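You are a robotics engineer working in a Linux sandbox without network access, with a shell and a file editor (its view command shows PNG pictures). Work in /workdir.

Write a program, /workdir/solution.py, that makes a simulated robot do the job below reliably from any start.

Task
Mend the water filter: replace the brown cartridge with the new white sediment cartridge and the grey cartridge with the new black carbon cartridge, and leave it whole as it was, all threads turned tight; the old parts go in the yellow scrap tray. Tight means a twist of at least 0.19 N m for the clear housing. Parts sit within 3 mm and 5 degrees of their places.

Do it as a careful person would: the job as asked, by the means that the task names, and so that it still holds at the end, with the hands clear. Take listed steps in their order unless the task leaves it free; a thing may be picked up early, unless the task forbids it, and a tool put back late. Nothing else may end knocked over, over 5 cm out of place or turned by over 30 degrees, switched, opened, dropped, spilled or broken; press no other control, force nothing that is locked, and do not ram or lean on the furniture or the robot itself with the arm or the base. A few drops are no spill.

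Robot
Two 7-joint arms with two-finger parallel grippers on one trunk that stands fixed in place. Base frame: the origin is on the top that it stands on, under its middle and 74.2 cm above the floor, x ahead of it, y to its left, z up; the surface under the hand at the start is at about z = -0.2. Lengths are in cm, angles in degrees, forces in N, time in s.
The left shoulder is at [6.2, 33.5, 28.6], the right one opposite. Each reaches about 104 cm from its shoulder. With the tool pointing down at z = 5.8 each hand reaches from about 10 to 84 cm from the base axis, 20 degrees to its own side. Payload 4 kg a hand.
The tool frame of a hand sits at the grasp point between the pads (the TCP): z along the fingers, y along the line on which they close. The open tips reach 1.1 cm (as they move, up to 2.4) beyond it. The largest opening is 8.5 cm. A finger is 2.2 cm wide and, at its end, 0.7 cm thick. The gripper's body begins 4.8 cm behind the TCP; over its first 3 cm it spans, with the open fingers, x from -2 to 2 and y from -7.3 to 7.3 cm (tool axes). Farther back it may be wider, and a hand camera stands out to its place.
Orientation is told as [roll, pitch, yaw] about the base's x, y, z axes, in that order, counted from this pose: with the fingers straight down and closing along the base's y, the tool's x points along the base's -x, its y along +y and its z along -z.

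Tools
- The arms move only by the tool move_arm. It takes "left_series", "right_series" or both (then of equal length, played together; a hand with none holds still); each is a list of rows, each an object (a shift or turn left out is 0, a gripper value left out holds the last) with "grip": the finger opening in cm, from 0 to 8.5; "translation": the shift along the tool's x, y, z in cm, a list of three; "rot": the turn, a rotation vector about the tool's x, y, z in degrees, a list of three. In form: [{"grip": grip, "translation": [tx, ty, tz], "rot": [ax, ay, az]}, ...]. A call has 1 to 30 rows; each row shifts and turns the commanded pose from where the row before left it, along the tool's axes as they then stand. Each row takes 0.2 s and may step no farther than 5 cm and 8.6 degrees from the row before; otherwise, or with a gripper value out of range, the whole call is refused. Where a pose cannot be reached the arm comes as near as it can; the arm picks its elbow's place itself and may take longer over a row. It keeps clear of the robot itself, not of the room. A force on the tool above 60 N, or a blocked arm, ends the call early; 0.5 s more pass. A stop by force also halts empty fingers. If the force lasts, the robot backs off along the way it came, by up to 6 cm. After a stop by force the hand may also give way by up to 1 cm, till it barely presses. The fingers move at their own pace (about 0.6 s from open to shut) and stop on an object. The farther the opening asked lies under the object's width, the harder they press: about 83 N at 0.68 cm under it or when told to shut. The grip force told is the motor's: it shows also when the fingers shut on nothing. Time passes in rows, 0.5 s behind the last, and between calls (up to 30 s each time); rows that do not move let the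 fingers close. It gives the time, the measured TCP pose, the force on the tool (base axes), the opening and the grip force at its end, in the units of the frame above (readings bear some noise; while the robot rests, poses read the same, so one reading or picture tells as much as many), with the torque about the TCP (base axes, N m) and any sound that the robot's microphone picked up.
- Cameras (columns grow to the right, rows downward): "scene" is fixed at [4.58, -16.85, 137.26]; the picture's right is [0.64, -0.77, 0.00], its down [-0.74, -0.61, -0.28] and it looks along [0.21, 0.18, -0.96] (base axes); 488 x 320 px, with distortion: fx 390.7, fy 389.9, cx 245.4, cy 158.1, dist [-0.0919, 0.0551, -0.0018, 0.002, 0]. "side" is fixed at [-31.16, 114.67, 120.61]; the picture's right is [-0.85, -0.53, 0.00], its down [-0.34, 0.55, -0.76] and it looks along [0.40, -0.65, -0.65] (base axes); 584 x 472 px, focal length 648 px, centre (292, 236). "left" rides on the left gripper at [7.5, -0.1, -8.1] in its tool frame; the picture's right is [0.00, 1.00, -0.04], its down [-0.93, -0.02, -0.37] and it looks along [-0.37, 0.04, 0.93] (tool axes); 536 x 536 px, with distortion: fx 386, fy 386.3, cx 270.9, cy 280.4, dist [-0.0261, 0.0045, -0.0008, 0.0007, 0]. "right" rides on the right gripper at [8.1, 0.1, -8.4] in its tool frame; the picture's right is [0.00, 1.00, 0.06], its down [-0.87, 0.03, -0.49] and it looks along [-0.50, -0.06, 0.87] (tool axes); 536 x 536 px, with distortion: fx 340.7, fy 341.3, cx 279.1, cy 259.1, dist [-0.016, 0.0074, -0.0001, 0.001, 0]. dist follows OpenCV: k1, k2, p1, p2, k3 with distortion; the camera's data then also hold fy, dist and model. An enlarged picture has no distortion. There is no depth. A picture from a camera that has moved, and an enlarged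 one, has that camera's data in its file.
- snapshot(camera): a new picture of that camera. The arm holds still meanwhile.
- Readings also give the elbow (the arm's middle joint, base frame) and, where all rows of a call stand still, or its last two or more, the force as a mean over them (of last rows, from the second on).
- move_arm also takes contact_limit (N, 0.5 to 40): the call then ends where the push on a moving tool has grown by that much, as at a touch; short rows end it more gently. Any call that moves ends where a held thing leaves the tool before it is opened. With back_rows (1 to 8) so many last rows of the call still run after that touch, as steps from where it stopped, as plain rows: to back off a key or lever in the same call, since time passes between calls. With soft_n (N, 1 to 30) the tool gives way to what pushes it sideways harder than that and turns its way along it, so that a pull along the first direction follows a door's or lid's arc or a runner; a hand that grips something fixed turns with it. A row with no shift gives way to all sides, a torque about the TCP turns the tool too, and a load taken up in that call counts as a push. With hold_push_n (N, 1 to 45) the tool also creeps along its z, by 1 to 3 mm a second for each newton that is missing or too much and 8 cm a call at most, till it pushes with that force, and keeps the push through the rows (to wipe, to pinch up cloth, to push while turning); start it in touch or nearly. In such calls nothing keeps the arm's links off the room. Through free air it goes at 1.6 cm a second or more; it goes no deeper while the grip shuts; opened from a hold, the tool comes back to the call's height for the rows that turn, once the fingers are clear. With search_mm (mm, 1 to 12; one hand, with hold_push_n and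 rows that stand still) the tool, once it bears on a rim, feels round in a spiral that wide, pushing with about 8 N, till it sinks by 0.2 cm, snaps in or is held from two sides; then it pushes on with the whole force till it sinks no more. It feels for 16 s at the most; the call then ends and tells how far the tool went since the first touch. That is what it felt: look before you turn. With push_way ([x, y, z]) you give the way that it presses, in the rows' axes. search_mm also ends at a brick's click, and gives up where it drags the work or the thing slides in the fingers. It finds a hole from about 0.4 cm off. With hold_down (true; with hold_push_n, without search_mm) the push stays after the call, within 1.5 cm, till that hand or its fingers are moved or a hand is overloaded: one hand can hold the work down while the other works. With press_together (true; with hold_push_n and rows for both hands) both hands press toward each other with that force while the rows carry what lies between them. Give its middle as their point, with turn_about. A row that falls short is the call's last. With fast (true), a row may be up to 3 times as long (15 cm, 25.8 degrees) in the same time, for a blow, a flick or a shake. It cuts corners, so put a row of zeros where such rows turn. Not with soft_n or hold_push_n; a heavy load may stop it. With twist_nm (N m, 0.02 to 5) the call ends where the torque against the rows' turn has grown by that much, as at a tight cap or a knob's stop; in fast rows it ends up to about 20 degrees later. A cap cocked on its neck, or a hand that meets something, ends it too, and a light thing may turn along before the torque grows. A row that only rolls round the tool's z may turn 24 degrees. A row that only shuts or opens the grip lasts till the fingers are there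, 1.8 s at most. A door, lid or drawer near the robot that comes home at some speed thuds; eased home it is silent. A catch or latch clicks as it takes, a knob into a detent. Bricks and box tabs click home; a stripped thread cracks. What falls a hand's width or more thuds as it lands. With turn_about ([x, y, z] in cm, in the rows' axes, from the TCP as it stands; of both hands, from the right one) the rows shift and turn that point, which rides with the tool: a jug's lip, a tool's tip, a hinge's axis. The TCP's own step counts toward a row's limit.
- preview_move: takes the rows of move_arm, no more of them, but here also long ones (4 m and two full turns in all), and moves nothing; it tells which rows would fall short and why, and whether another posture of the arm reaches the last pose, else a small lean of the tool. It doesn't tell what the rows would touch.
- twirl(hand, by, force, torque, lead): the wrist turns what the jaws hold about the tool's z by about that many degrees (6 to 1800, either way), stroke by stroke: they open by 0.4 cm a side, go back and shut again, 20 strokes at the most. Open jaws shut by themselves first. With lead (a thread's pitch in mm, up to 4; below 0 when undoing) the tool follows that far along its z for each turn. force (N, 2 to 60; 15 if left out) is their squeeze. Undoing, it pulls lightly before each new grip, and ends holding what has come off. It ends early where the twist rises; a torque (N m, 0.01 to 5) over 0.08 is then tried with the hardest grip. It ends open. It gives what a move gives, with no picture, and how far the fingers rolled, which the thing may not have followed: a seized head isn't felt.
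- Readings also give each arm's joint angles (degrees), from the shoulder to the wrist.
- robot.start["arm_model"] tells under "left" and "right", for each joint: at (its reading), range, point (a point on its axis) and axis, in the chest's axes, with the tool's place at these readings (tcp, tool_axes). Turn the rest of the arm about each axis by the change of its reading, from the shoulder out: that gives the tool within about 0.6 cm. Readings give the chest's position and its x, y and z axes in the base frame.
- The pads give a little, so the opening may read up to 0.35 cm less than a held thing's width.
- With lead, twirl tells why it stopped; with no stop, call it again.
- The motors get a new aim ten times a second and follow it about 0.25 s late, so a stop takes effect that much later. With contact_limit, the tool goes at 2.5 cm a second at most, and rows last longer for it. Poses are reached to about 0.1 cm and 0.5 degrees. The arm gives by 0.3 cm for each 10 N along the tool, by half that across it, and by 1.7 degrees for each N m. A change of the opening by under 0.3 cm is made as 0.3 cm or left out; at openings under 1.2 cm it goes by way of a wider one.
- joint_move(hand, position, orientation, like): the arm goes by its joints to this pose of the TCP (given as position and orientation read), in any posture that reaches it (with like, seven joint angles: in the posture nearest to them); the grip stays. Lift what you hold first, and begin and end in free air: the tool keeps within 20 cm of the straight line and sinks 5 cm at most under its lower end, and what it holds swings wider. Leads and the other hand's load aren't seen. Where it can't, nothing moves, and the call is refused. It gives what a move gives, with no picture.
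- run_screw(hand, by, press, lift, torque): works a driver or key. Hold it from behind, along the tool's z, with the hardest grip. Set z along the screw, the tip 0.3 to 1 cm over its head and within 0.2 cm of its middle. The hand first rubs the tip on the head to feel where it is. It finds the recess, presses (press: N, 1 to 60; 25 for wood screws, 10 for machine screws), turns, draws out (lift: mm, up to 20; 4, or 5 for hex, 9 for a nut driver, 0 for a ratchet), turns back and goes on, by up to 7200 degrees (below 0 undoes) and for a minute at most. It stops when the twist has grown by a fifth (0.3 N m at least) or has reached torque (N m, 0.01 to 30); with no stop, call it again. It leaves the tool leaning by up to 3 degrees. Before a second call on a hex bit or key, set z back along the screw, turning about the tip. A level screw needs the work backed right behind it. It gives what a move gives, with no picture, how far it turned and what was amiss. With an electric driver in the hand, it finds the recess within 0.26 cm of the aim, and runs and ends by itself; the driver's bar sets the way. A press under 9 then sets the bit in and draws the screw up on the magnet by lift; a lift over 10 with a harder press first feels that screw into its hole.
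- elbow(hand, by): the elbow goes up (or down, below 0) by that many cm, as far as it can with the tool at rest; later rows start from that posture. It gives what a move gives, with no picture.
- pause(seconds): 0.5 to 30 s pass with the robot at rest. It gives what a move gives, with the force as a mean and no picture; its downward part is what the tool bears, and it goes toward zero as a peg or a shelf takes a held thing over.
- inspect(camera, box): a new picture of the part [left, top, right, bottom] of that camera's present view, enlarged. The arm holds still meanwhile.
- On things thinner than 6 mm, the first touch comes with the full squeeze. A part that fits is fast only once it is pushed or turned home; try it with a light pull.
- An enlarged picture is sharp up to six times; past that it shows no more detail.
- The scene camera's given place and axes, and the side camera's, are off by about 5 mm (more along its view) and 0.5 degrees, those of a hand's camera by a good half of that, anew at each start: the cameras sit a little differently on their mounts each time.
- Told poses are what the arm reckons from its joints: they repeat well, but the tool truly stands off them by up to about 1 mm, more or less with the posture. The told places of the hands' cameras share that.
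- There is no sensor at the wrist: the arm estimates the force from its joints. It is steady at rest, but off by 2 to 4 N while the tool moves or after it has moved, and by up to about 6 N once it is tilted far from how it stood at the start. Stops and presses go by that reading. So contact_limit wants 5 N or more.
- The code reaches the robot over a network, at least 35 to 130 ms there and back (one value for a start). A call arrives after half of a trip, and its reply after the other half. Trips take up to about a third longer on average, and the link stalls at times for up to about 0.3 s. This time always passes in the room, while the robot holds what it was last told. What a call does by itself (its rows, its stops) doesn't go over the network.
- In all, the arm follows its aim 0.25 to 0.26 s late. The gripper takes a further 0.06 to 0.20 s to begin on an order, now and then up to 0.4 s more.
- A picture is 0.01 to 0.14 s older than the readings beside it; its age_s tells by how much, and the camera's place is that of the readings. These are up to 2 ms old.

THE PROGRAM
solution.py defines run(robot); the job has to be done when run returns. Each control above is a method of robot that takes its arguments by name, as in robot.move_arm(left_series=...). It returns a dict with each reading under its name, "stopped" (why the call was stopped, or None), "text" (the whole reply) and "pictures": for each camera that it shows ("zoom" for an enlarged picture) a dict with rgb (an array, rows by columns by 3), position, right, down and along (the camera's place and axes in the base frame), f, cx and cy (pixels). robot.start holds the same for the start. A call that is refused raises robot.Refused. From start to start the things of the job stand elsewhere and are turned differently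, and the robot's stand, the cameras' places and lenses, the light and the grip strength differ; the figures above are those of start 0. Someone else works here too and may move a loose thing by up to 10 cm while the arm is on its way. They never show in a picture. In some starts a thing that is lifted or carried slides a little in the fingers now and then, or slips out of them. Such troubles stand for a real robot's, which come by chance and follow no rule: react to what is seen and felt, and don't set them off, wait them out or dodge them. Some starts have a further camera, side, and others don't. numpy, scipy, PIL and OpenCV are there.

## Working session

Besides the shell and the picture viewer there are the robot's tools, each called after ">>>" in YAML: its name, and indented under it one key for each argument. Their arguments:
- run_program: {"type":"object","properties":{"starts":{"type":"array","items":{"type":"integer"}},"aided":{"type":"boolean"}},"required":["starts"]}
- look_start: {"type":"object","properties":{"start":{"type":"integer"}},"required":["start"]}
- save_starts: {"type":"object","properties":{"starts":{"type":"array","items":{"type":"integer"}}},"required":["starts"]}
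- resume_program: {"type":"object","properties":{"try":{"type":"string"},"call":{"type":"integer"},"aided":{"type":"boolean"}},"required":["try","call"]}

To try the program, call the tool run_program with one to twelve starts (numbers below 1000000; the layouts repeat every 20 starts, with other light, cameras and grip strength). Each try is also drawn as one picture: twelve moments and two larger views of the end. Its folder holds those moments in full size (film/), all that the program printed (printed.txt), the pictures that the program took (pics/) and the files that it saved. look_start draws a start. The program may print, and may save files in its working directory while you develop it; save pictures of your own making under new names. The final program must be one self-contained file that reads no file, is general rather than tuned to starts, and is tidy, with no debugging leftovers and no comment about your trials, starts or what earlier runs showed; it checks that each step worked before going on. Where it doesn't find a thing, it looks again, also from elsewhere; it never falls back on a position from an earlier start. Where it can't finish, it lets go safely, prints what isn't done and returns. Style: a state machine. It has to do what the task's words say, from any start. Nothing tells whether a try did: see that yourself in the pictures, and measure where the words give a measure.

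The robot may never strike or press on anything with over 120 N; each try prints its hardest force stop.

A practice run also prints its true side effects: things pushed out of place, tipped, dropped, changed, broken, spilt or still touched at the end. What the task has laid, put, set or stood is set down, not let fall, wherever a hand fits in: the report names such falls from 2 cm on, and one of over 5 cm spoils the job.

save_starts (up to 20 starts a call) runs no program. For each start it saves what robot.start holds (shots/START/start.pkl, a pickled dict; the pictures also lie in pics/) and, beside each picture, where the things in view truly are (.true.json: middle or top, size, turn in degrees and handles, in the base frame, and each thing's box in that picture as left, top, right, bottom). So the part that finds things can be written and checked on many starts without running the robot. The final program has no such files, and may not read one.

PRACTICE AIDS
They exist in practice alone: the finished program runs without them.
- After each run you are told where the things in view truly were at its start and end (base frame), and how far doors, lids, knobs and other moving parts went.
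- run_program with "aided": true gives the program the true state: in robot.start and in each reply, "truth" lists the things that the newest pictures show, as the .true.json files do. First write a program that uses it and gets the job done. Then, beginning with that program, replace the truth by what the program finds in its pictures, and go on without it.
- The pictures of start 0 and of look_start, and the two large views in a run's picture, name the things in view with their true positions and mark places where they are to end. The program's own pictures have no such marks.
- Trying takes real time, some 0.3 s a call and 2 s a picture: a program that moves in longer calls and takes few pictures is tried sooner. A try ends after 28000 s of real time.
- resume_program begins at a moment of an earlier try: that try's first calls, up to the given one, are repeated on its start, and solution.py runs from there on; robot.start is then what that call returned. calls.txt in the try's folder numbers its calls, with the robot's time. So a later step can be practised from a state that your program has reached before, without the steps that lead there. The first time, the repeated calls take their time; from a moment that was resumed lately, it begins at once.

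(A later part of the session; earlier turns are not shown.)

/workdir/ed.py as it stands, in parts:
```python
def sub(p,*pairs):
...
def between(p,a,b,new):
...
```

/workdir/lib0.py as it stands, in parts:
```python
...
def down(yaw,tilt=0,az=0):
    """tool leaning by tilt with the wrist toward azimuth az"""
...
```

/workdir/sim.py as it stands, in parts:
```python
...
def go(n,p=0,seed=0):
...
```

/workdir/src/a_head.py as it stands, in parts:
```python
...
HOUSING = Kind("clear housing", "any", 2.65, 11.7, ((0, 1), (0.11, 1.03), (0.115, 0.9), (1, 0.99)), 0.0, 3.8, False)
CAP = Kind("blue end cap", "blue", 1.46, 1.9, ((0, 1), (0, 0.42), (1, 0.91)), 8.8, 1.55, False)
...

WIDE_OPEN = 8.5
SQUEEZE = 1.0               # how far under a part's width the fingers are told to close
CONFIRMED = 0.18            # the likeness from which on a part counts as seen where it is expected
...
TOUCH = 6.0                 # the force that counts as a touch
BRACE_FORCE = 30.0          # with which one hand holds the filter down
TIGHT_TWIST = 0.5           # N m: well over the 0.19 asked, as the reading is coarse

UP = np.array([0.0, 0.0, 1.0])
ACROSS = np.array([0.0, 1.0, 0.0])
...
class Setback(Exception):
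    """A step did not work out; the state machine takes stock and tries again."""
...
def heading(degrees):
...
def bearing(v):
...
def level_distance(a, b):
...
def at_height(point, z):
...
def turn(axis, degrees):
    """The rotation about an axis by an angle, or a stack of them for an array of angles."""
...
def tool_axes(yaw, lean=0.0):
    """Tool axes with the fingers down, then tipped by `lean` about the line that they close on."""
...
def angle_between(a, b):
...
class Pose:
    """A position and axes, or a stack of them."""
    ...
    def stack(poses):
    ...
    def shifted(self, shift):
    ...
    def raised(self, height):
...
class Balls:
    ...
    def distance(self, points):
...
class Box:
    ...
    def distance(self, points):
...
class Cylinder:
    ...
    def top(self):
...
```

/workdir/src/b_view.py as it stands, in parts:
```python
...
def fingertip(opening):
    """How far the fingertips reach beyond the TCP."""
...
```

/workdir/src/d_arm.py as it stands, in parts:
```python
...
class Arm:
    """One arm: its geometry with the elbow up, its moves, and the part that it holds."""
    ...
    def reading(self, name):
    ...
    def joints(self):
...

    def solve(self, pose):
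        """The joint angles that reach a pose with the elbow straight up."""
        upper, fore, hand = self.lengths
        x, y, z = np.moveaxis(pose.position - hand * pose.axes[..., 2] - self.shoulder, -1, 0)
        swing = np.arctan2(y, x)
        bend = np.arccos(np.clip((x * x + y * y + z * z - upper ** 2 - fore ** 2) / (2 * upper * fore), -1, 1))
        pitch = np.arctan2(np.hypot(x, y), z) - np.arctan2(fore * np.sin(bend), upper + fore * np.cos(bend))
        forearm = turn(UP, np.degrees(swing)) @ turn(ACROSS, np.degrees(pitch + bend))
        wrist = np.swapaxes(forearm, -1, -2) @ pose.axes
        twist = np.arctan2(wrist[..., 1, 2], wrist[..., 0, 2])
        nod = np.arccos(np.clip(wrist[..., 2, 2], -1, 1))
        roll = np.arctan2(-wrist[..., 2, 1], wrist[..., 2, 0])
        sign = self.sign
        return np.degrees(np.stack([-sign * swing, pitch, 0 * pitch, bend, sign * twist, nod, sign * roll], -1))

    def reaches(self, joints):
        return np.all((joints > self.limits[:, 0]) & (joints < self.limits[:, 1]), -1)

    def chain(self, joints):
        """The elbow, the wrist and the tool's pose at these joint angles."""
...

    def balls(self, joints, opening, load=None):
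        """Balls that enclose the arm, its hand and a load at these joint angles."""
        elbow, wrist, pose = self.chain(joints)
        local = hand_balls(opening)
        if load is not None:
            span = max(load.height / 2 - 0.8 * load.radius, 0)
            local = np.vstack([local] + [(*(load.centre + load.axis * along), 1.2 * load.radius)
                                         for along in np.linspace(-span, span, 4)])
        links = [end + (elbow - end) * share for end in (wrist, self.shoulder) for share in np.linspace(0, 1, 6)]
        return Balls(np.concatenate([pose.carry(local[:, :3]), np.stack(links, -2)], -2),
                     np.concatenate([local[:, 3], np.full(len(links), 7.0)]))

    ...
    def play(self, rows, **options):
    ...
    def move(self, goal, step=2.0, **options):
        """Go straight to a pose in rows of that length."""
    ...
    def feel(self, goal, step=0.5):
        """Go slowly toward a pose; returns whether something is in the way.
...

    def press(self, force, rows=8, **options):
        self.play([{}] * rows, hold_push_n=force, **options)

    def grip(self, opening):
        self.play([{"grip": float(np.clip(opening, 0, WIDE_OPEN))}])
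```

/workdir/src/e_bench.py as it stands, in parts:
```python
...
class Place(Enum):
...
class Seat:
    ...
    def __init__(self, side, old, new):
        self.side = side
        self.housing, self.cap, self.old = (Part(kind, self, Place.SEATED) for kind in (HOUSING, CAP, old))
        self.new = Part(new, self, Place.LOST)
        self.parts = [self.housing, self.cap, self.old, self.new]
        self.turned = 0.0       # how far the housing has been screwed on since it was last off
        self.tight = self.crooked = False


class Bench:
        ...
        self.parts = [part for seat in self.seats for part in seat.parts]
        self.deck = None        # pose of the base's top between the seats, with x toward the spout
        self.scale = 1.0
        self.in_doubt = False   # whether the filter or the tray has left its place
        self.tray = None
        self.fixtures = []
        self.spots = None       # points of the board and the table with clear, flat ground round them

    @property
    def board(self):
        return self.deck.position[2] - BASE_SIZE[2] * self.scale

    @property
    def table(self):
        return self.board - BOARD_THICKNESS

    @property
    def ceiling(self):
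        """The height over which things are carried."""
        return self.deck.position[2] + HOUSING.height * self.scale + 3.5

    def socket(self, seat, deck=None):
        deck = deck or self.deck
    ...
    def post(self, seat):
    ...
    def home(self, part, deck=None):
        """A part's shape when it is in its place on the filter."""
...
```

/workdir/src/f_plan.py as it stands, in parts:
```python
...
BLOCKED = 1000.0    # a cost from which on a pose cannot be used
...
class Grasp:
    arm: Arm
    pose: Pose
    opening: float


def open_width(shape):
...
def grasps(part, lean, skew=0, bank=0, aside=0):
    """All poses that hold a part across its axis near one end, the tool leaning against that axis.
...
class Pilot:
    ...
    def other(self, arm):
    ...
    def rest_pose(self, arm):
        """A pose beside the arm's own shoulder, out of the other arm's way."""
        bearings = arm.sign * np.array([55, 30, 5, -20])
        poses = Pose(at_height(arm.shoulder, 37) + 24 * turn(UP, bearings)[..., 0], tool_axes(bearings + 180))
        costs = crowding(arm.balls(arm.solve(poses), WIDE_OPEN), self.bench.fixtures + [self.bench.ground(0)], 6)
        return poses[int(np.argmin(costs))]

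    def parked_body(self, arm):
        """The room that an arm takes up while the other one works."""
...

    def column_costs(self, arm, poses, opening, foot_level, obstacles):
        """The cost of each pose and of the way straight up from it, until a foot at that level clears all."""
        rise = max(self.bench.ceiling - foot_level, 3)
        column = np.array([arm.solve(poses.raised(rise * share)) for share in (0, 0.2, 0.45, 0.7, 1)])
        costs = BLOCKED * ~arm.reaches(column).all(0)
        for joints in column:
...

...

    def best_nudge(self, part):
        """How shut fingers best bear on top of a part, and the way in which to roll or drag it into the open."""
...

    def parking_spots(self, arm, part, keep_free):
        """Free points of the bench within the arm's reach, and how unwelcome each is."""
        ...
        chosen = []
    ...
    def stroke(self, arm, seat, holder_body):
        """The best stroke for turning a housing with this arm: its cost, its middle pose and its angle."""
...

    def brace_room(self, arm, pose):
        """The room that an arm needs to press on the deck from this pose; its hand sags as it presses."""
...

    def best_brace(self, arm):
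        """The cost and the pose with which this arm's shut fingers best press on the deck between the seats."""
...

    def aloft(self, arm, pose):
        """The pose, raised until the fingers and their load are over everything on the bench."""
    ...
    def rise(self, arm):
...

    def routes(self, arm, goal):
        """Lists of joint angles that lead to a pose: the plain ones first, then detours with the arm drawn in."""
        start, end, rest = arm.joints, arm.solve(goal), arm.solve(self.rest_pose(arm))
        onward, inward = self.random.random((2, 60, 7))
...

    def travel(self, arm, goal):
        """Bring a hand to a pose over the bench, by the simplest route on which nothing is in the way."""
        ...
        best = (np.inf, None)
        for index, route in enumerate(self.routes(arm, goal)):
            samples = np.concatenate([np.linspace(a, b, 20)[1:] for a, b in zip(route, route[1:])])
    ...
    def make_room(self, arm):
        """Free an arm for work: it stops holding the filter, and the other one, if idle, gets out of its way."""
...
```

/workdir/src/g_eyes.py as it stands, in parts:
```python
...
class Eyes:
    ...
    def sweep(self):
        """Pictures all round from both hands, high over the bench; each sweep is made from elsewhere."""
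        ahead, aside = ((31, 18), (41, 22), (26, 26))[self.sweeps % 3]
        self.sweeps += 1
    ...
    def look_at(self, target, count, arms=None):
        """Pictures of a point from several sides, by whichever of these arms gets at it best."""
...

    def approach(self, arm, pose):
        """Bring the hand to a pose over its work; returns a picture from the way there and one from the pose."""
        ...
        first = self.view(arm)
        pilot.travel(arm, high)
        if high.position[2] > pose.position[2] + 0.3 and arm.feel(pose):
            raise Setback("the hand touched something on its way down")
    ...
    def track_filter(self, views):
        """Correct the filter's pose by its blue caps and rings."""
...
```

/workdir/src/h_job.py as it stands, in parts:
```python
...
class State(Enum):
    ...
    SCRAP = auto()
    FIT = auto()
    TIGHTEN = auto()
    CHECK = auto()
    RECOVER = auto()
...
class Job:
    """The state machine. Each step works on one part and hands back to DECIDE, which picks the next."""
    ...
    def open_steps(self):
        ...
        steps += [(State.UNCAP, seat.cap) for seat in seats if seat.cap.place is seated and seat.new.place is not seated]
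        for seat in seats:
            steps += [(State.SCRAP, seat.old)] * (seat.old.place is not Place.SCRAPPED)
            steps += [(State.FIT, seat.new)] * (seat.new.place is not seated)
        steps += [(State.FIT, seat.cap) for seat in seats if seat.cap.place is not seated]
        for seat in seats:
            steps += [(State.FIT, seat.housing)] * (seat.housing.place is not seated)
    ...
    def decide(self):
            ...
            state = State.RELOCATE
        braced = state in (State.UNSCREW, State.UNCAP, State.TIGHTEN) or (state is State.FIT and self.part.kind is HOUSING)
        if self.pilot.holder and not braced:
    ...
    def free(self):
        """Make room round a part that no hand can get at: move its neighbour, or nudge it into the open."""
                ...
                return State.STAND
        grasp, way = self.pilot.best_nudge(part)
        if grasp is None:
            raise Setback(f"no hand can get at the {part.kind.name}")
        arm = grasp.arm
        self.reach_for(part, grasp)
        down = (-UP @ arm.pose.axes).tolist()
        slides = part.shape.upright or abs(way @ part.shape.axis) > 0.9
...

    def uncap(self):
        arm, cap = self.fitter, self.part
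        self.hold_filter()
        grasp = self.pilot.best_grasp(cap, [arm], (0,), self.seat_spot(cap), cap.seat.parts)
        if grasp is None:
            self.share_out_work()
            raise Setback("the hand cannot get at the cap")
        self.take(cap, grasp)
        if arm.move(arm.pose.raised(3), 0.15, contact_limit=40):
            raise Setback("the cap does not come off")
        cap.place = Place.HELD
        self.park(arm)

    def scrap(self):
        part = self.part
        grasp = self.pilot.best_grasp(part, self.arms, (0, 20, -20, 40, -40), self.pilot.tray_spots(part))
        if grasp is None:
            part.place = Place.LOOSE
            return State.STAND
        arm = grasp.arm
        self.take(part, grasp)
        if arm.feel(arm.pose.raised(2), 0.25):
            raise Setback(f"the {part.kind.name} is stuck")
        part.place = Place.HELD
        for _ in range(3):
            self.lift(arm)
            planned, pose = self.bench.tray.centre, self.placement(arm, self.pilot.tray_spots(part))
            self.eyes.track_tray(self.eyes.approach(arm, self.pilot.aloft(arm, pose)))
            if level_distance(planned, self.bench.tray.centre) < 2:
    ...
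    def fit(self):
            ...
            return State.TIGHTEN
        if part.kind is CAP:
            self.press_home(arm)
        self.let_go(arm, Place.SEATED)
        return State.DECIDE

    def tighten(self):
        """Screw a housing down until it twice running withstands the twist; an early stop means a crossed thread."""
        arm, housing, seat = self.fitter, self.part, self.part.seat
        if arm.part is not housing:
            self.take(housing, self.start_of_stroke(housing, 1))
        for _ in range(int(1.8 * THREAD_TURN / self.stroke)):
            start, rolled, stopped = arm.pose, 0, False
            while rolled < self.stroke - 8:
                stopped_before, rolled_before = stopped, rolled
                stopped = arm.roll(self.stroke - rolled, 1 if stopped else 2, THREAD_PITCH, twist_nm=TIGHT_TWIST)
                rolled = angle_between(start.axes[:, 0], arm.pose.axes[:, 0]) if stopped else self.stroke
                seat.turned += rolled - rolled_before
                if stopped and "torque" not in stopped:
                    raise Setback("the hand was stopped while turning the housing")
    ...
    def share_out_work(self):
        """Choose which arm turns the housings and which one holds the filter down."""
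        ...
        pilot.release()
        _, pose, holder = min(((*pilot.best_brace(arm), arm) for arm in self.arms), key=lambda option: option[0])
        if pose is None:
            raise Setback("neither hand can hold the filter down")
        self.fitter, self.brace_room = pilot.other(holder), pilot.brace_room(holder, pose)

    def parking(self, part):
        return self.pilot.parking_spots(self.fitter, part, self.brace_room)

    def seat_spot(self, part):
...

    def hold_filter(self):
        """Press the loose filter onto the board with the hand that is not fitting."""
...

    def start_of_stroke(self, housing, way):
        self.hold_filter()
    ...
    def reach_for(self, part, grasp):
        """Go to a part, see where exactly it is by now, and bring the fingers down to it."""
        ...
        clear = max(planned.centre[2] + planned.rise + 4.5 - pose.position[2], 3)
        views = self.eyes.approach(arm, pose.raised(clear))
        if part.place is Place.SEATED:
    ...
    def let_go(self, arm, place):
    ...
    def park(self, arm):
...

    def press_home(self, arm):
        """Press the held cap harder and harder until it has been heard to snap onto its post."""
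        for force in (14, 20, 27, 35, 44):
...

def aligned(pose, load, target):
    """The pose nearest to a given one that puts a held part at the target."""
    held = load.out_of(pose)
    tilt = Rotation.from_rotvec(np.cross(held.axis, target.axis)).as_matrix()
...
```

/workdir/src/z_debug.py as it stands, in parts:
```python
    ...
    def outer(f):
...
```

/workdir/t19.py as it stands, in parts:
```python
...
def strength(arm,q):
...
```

```bash
cd /workdir && cat ed.py && cat > e1.py <<'E'
from ed import *
sub('src/a_head.py',
("BRACE_FORCE = 30.0          # with which one hand holds the filter down\n",
 "BRACE_FORCE = 30.0          # with which one hand holds the filter down while a housing is turned\n"
 "CAP_FORCE = 44.0            # the most that a cap takes to come off or to go home\n"),
("WIDE_OPEN = 8.5\n", "SHOULDER_TORQUE = 3700.0    # N cm\nARM_WEIGHTS = np.array([19.4, 19.3, 11.5])      # lumped at the elbow, the wrist and the fingers\nWIDE_OPEN = 8.5\n"))
between('src/d_arm.py','    def solve(self, pose):','    def reaches(','''    def solve(self, pose, splay=0.0):
        """The joint angles that reach a pose with the elbow up, or out to one side by a turn of the upper arm."""
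        upper, fore, hand = self.lengths
        x, y, z = np.moveaxis(pose.position - hand * pose.axes[..., 2] - self.shoulder, -1, 0)
        bend = np.arccos(np.clip((x * x + y * y + z * z - upper ** 2 - fore ** 2) / (2 * upper * fore), -1, 1))
        ahead, aside, _ = np.multiply.outer(heading(splay), fore * np.sin(bend))
        reach = np.sqrt(np.maximum(x * x + y * y - aside ** 2, 0))
        swing = np.degrees(np.arctan2(y, x) - np.arctan2(aside, reach))
        pitch = np.degrees(np.arctan2(reach, z) - np.arctan2(ahead, upper + fore * np.cos(bend)))
        bend = np.degrees(bend) * (reach > 0)
        forearm = turn(UP, swing) @ turn(ACROSS, pitch) @ turn(UP, splay) @ turn(ACROSS, bend)
        wrist = np.swapaxes(forearm, -1, -2) @ pose.axes
        twist = np.degrees(np.arctan2(wrist[..., 1, 2], wrist[..., 0, 2]))
        nod = np.degrees(np.arccos(np.clip(wrist[..., 2, 2], -1, 1)))
        roll = np.degrees(np.arctan2(-wrist[..., 2, 1], wrist[..., 2, 0]))
        sign = self.sign
        return np.stack([-sign * swing, pitch, np.full_like(pitch, sign * splay), bend, sign * twist, nod, sign * roll], -1)

''')
sub('src/d_arm.py',
('    def balls(self, joints,','''    def strength(self, joints):
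        """How hard the hand can pull upward: the shoulder's motor has to bear the arm's own weight as well."""
        elbow, wrist, pose = self.chain(joints)
        ahead = turn(UP, -self.sign * joints[..., 0])[..., :1]
        levers = ((np.stack([elbow, wrist, pose.position], -2) - self.shoulder) @ ahead)[..., 0]
        return (SHOULDER_TORQUE - levers @ ARM_WEIGHTS) / np.maximum(levers[..., 2], 1)

    def balls(self, joints,'''),
('''        self.play([{"grip": float(np.clip(opening, 0, WIDE_OPEN))}])
''','''        for _ in range(3):
            if not self.play([{"grip": float(np.clip(opening, 0, WIDE_OPEN))}]):
                break
'''),
('''    @property
    def held(self):''','''    @property
    def push(self):
        """The force with which the hand bears down."""
        return self.reading("contact_force")[2]

    @property
    def held(self):'''),
('''    def press(self, force,''','''    def pull(self):
        """Pull the held part up, harder and harder; returns whether it came free."""
        start = self.pose.position[2]
        for _ in range(16):
            stopped = self.move(self.pose.raised(0.3), 0.16)
            if self.pose.position[2] > start + 1.5 and self.push > -10:
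                return True
            if stopped or self.push < -CAP_FORCE - 7:
                break
        for _ in range(16):
            if self.push > -TOUCH or self.move(self.pose.raised(-0.4), 0.16):
                break
        return False

    def press(self, force,'''))
sub('src/f_plan.py',
("    opening: float\n","    opening: float\n    splay: float = 0.0\n"),
("def column_costs(self, arm, poses, opening, foot_level, obstacles):","def column_costs(self, arm, poses, opening, foot_level, obstacles, splay=0.0):"),
("arm.solve(poses.raised(rise * share))","arm.solve(poses.raised(rise * share), splay)"),
('''        bearings = arm.sign * np.array([55, 30, 5, -20])
        poses = Pose(at_height(arm.shoulder, 37) + 24 * turn(UP, bearings)[..., 0], tool_axes(bearings + 180))
''','''        bearings, reaches = arm.sign * np.array([55, 30, 5, -15]), np.array([[24], [24], [24], [32]])
        poses = Pose(at_height(arm.shoulder, 37) + reaches * turn(UP, bearings)[..., 0], tool_axes(bearings + 180))
'''),
("def routes(self, arm, goal):","def routes(self, arm, goal, splay):"),
("arm.joints, arm.solve(goal), ","arm.joints, arm.solve(goal, splay), "),
("def travel(self, arm, goal):","def travel(self, arm, goal, splay=0.0):"),
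("self.routes(arm, goal)","self.routes(arm, goal, splay)"),
('''    def brace_room(self''','''    def best_pull(self, arm, part, holder_body):
        """The cost and the grasp with which this arm best pulls a part off its post.

        A stretched arm is too weak for that, unless it splays its elbow and leans its hand.
        """
        obstacles, opening = self.obstacles(part.seat.parts) + [holder_body], open_width(part.shape)
        lowest, best = BLOCKED, None
        for lean, splay in product((0, 10, -10, 20, -20), (0, 50, -50, 75, -75)):
            poses = grasps(part, lean)
            weakness = np.maximum(CAP_FORCE + 8 - arm.strength(arm.solve(poses, splay)), 0)
            costs = abs(lean) + abs(splay) / 15 + weakness ** 2 / 2
            if costs.min() < lowest:
                costs += self.column_costs(arm, poses, opening, part.shape.top[2] - 2, obstacles, splay)
            if costs.min() < lowest:
                lowest, best = costs.min(), Grasp(arm, poses[int(np.argmin(costs))], opening, splay)
        return lowest, best

    def brace_room(self'''))
between('src/f_plan.py','    def best_brace(self, arm):','    def aloft(','''    def best_brace(self, arm, part):
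        """The cost and the pose with which this arm's shut fingers best press on the deck between the seats,
        while the other arm turns the housings or pulls at some other part."""
        bench, deck, worker = self.bench, self.bench.deck, self.other(arm)
        turning = part.kind is HOUSING
        along, across, tilts = (0, 2.6, (35, 42, 50)) if turning else (0.8 * part.seat.side, 1.2, (28, 34, 40))
        options = []
        for side, skew, tilt, roll in product((-1, 1), range(-45, 46, 15), tilts, (-110, -90, -70, 70, 90, 110)):
            axes = tool_axes(bearing(side * deck.axes[:, 1]) + skew, tilt) @ turn(UP, roll)
            point = deck.position + deck.axes @ (along, side * across, 0) * bench.scale
            options.append(Pose(point + UP * 0.6 - axes[:, 2] * fingertip(0), axes))
        poses = Pose.stack(options)
        housings = [bench.home(seat.housing) for seat in bench.seats if turning]
        costs = self.column_costs(arm, poses.raised(1.0), 0, deck.position[2], self.obstacles() + housings)
        best = (BLOCKED, None)
        for index in np.argsort(costs)[:30]:
            if costs[index] < best[0]:
                body = self.brace_room(arm, poses[index])
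                work = [self.stroke(worker, seat, body) for seat in bench.seats] if turning else [self.best_pull(worker, part, body)]
                best = min(best, (costs[index] + sum(cost for cost, *_ in work), poses[index]), key=lambda option: option[0])
        return best

    def best_holder(self, part):
        """The arm that had best hold the filter down while a part is worked on, and its pose for that."""
        _, pose, arm = min(((*self.best_brace(arm, part), arm) for arm in self.arms), key=lambda option: option[0])
        if pose is None:
            raise Setback("neither hand can hold the filter down")
        return arm, pose

''')
sub('src/g_eyes.py',
("((31, 18), (41, 22), (26, 26))","((34, 17), (42, 21), (37, 19))"),
("def approach(self, arm, pose):","def approach(self, arm, pose, splay=0.0):"),
("        pilot.travel(arm, high)\n","        pilot.travel(arm, high, splay)\n"))
sub('src/h_job.py',
("(State.UNSCREW, State.UNCAP, State.TIGHTEN)","(State.UNSCREW, State.TIGHTEN)"),
("views = self.eyes.approach(arm, pose.raised(clear))","views = self.eyes.approach(arm, pose.raised(clear), grasp.splay)"),
('''        _, pose, holder = min(((*pilot.best_brace(arm), arm) for arm in self.arms), key=lambda option: option[0])
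        if pose is None:
            raise Setback("neither hand can hold the filter down")
''','''        holder, pose = pilot.best_holder(self.bench.seats[0].housing)
'''),
('''        return self.pilot.parking_spots(self.fitter, part, self.brace_room)
''','''        holder = self.pilot.holder
        if holder:
            return self.pilot.parking_spots(self.pilot.other(holder), part, holder.body)
        return self.pilot.parking_spots(self.fitter, part, self.brace_room)
'''),
('''        self.hold_filter()
        cost, middle''','''        self.hold_filter(self.pilot.other(self.fitter), housing, BRACE_FORCE)
        cost, middle'''),
('''        if part.kind is CAP:
            self.press_home(arm)
        self.let_go(arm, Place.SEATED)
        return State.DECIDE
''','''        if part.kind is CAP:
            arm.press(15)
            part.seat.snapped = arm.link.snapped
        self.let_go(arm, Place.SEATED)
        return State.DECIDE

    def press(self):
        """Press on a cap with the shut fingers, harder and harder, until it is heard to snap onto its post."""
        cap, grasp = self.part, self.pilot.best_poke(self.part, (0,))
        arm = grasp.arm
        arm.link.snapped = False
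        self.reach_for(cap, grasp)
        for _ in range(24):
            if arm.link.snapped or arm.push > CAP_FORCE + 6 or arm.move(arm.pose.raised(-0.3), 0.16):
                break
        cap.seat.snapped = arm.link.snapped or arm.push > CAP_FORCE + 6
        self.pilot.rise(arm)
'''),
("    FIT = auto()\n","    FIT = auto()\n    PRESS = auto()\n"),
('''        steps += [(State.FIT, seat.cap) for seat in seats if seat.cap.place is not seated]
''','''        for seat in seats:
            steps += [(State.FIT, seat.cap)] * (seat.cap.place is not seated)
            steps += [(State.PRESS, seat.cap)] * (not seat.snapped)
'''))
between('src/h_job.py','    def uncap(self):','    def scrap(','''    def uncap(self):
        """Pull a cap off; if the fingers keep slipping on it, push it off by pulling at the cartridge under it."""
        pilot, cap, seat = self.pilot, self.part, self.part.seat
        part = seat.old if seat.pulls % 3 == 2 else cap
        holder, _ = pilot.best_holder(part)
        self.hold_filter(holder, part, CAP_FORCE)
        arm = pilot.other(holder)
        _, grasp = pilot.best_pull(arm, part, holder.body)
        if grasp is None:
            raise Setback("the hand cannot get at the cap")
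        self.take(part, grasp)
        seat.pulls += 1
        start = arm.pose
        if not arm.pull():
            raise Setback("the cap does not come off")
        if part is cap:
            cap.place = Place.HELD
            self.park(arm)
        else:
            cap.place = Place.LOST
            arm.feel(start, 0.1)
            self.let_go(arm, Place.SEATED)

''')
between('src/h_job.py','    def hold_filter(self):','    def start_of_stroke(','''    def hold_filter(self, arm, part, force):
        """Press the loose filter onto the board with one hand, for the other to work on a part."""
        pilot = self.pilot
        if pilot.holder is arm and arm.push > force / 2:
            return
        pilot.make_room(arm)
        self.eyes.track_filter(self.eyes.look_at(self.bench.deck.position + UP * 5, 2, [arm]))
        _, pose = pilot.best_brace(arm, part)
        if pose is None:
            self.share_out_work()
            raise Setback("there is no room to hold the filter down")
        arm.grip(0)
        pilot.travel(arm, pilot.aloft(arm, pose))
        if arm.feel(pose.raised(1.2)):
            raise Setback("the holding hand touched something over the deck")
        arm.press(force, int(force / 2.7), push_way=(-UP @ pose.axes).tolist(), soft_n=2, hold_down=True)
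        if np.linalg.norm(arm.pose.position - pose.position) > 1.5 or arm.push < force / 2:
            raise Setback("the holding hand does not bear on the deck")
        pilot.holder = arm

''')
between('src/h_job.py','\n    def press_home(self, arm):','\n\ndef aligned(','')
between('src/f_plan.py','    def best_nudge(self, part):','    def parking_spots(','''    def way_out(self, part):
        """The way in which to roll or drag a part into the open."""
        shape, things = part.shape, self.bench.things([part])
        ways = turn(UP, np.arange(0, 360, 20))[..., 0]
        cores = shape.core + (ways[:, None] * np.arange(2, 22, 2)[:, None])[:, :, None]
        gaps, room = (np.min([thing.distance(cores + UP * height) for thing in things], (0, 3)) for height in (0, 7))
        passable = np.minimum.accumulate(gaps, 1) > min(shape.radius, shape.height / 2) - 0.3
        merit = (np.minimum(gaps, 6) + np.minimum(room, 11) - np.arange(10) / 4) * passable
        return ways[int(np.argmax(merit.max(1) + 0.2 * gaps[:, 0]))]

    def best_poke(self, part, leans):
        """The best way of bringing shut fingers to just over the top of a part."""
        shape = part.shape
        leans, yaws = np.array(list(product(leans, range(0, 360, 30)))).T
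        axes = tool_axes(yaws, leans)
        poses = Pose(shape.centre + UP * (shape.rise + 1.2) - axes[..., 2] * fingertip(0), axes)
        options = []
        for arm in self.arms:
            obstacles = self.bench.things([part]) + [self.parked_body(self.other(arm))]
            costs = self.column_costs(arm, poses, 0, shape.centre[2], obstacles)
            costs += 0.2 * np.abs(leans) + 0.3 * level_distance(arm.shoulder, shape.centre)
            options.append((costs.min(), Grasp(arm, poses[int(np.argmin(costs))], 0)))
        cost, grasp = min(options, key=lambda option: option[0])
        if cost >= BLOCKED:
            raise Setback(f"no hand can get at the {part.kind.name}")
        return grasp

''')
sub('src/h_job.py',('''        grasp, way = self.pilot.best_nudge(part)
        if grasp is None:
            raise Setback(f"no hand can get at the {part.kind.name}")
        arm = grasp.arm
        self.reach_for(part, grasp)
''','''        grasp, way = self.pilot.best_poke(part, (0, 20, 40, -20)), self.pilot.way_out(part)
        arm = grasp.arm
        self.reach_for(part, replace(grasp, pose=grasp.pose.shifted(-0.5 * way)))
'''))
sub('src/e_bench.py',("        self.tight = self.crooked = False\n","        self.pulls = 0          # how often the cap has been pulled at\n        self.snapped = self.tight = self.crooked = False\n"))
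E
cp -r src src_019 && python3 e1.py && ./build.sh dbg && cat dev.py | head -20; cat > t22.py <<'E'
from sim import *
np.set_printoptions(precision=1,suppress=True,linewidth=200)
_p=Arm.pull
def pull(a):
    J=a.link.robot.J; h=J.pilot.holder; g=J.g; q=a.solve(g.pose,g.splay)
    assert np.linalg.norm(a.chain(q)[2].position-g.pose.position)<.01
    B=a.balls(q,g.opening)
    print('   ',a.side[0],'r%.0f'%level_distance(a.shoulder,a.pose.position),'splay',g.splay,'lean %.0f'%angle_between(-UP,g.pose.axes[:,2]),'F%.0f'%a.strength(q),'gap %.1f'%(h.body.distance(B.centres)-B.radii).min(),'tilt %.0f'%angle_between(-UP,h.pose.axes[:,2]),file=sys.stderr,end=''); return _p(a)
Arm.pull=pull
_t=Job.take
def take(J,p,g): J.g=g; _t(J,p,g)
Job.take=take
for n in sys.argv[1:]: go(int(n))
E
seq 0 19 | xargs -P 8 -I{} sh -c 'echo "$(python3 t22.py {} 2>&1)"'; nproc
```

```text
def sub(p,*pairs):
    s=open(p).read()
    for a,b in pairs:
        assert s.count(a)==1,(p,a,s.count(a))
        s=s.replace(a,b)
    open(p,'w').write(s)
def between(p,a,b,new):
    s=open(p).read(); i=s.index(a); j=s.index(b,i); open(p,'w').write(s[:i]+new+s[j:])
2230 solution.py
import glob,pickle,time,sys
import numpy as np
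np.set_printoptions(precision=2,suppress=True,linewidth=200)
for f in sorted(glob.glob('/workdir/src/[a-y]_*.py')): exec(compile(open(f).read(),f,'exec'))
from vd import mont
def tt(T,name):
    if isinstance(T,dict): T=T['things']
    return [t for t in T if t['name']==name]
def mk(c,p,r,mounts):
    v=View(p,mounts.get(c))
    if c in('left','right'):
        R=Rotation.from_euler('xyz',r[c+'_orientation'],degrees=True).as_matrix()@FINGERS_DOWN
        v.pose=Pose(np.array(r[c+'_position']),R); v.hide_fingers(v.pose,r[c+'_width'])
    return v
def img(v): return np.clip((v.rgb-8)*(0.6+0.4*v.shown[...,None])+np.array([40,0,0])*(1-v.shown[...,None]),0,255).astype(np.uint8)
def crop(v,curves,pad=25,size=400,base=None):
    P=[v.project(c) for c in curves]; A=np.concatenate(P); c=(A.min(0)+A.max(0))/2; h=np.ptp(A,axis=0).max()/2+pad; k=size/2/h
    M=np.array([[k,0,size/2-k*c[0]],[0,k,size/2-k*c[1]]]); I=cv2.warpAffine(img(v) if base is None else base,M,(size,size),flags=cv2.INTER_CUBIC)
    for p,col in zip(P,[(255,0,0),(0,255,0),(255,255,0),(255,0,255)]*3):
        for q in p: cv2.circle(I,tuple(np.round(M@[*q,1]).astype(int).tolist()),1,col,-1)
5 OK l 144.0 t1325 cpu44   
    l r40 splay 0 lean 0 F53 gap 2.3 tilt 43    r r37 splay 0 lean 0 F62 gap 2.4 tilt 38
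1 OK r 144.0 t1292 cpu57   
    r r40 splay 0 lean 0 F53 gap 3.3 tilt 46    r r33 splay 0 lean 0 F75 gap 2.8 tilt 44
3 OK r 144.0 t1310 cpu66   
    r r45 splay 50 lean 0 F54 gap 3.0 tilt 44    r r38 splay 0 lean 0 F58 gap 2.7 tilt 44
0 OK r 144.0 t1274 cpu67   
    l r40 splay 0 lean 0 F54 gap 2.6 tilt 42    r r44 splay 50 lean 0 F57 gap 2.6 tilt 46
4 OK l 144.0 t1286 cpu69   
    l r36 splay 0 lean 0 F64 gap 2.4 tilt 42    l r43 splay -50 lean 0 F60 gap 3.2 tilt 44
2 OK l 144.0 t1332 cpu78   
    r r47 splay 75 lean 0 F56 gap 2.5 tilt 42    r r40 splay 0 lean 0 F53 gap 2.8 tilt 45
7 OK r 144.0 t1347 cpu80  ['Sbla1'] 
    r r45 splay 50 lean 0 F53 gap 2.8 tilt 43    r r40 splay 0 lean 0 F54 gap 2.6 tilt 42
6 OK l 144.0 t1356 cpu82  ['Sbla1'] 
    l r42 splay 0 lean 0 F50 gap 2.6 tilt 46    r r44 splay 50 lean 0 F57 gap 2.8 tilt 45
8 OK r 144.0 t1312 cpu82   
    l r43 splay -50 lean 0 F59 gap 2.8 tilt 45    r r43 splay -50 lean 0 F61 gap 2.5 tilt 44
9 OK r 144.0 t1336 cpu70  ['Swhi1'] 
    l r41 splay 0 lean 0 F52 gap 2.9 tilt 45    r r44 splay 50 lean 0 F57 gap 2.7 tilt 45
13 OK l 144.0 t1294 cpu50   
    l r39 splay 0 lean 0 F56 gap 2.8 tilt 43    r r40 splay 0 lean 0 F53 gap 2.5 tilt 46
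14 OK l 144.0 t1336 cpu57   
    l r40 splay 0 lean 0 F55 gap 2.5 tilt 45    r r38 splay 0 lean 0 F61 gap 2.7 tilt 38
11 OK r 144.0 t1314 cpu70   
    r r47 splay 75 lean 0 F54 gap 2.8 tilt 42    r r38 splay 0 lean 0 F59 gap 2.6 tilt 46
12 OK l 144.0 t1302 cpu92   
    l r48 splay -75 lean 0 F52 gap 2.6 tilt 43    r r43 splay 50 lean 0 F60 gap 2.6 tilt 43
15 OK r 144.0 t1320 cpu81   
    l r45 splay -50 lean 0 F54 gap 2.8 tilt 42    r r46 splay 50 lean 0 F51 gap 2.4 tilt 43
10 OK l 144.0 t1257 cpu104 {'UNCAP: there is no room to put the blue end cap ': 1}  
    l r47 splay 75 lean 0 F55 gap 2.6 tilt 43    l r55 splay 75 lean 20 F51 gap 1.8 tilt 43
18 OK l 144.0 t1316 cpu45   
    l r41 splay 0 lean 0 F52 gap 2.4 tilt 42    r r42 splay 0 lean 0 F50 gap 2.5 tilt 44
16 OK r 144.0 t1289 cpu47   
    r r37 splay 0 lean 0 F61 gap 3.1 tilt 43    r r31 splay 0 lean 0 F82 gap 2.9 tilt 42
17 OK l 144.0 t1290 cpu50   
    l r46 splay -50 lean 0 F51 gap 2.7 tilt 43    r r41 splay 0 lean 0 F50 gap 2.5 tilt 44
19 OK l 144.0 t1304 cpu44   
    l r45 splay -50 lean 0 F54 gap 3.0 tilt 42    r r43 splay 50 lean 0 F59 gap 2.9 tilt 45
2
```

```bash
cd /workdir && ls && wc -l src/*.py && cat build.sh
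```

```text
__pycache__
brief.py
build.sh
dev.py
e1.py
ed.py
exp_head.py
hist.py
lg.sh
lib0.py
mo.py
mont.py
moved.py
pics
pr.sh
quick.py
rd.py
runs
shots
show_truth.py
sim.py
sims.sh
solution.py
src
src_019
start0
t1.py
t10.py
t11.py
t12.py
t13.py
t14.py
t15.py
t16.py
t17.py
t18.py
t19.py
t2.py
t20.py
t21.py
t22.py
t3.py
t4.py
t5.py
t6.py
t7.py
t7b.py
t8.py
t9.py
tight.py
vd.py
view
   249 src/a_head.py
   142 src/b_view.py
   314 src/c_find.py
   236 src/d_arm.py
   111 src/e_bench.py
   340 src/f_plan.py
   251 src/g_eyes.py
   462 src/h_job.py
   125 src/z_debug.py
  2230 total
#!/bin/bash
# ./build.sh            -> final solution.py ;  ./build.sh dbg [names using truth]
cd /workdir; cat src/[a-y]_*.py > solution.py
if [ "$1" = dbg ]; then cat src/z_debug.py >> solution.py; [ -f extra.py ] && cat extra.py >> solution.py; fi
python3 -m py_compile solution.py && wc -l solution.py
```

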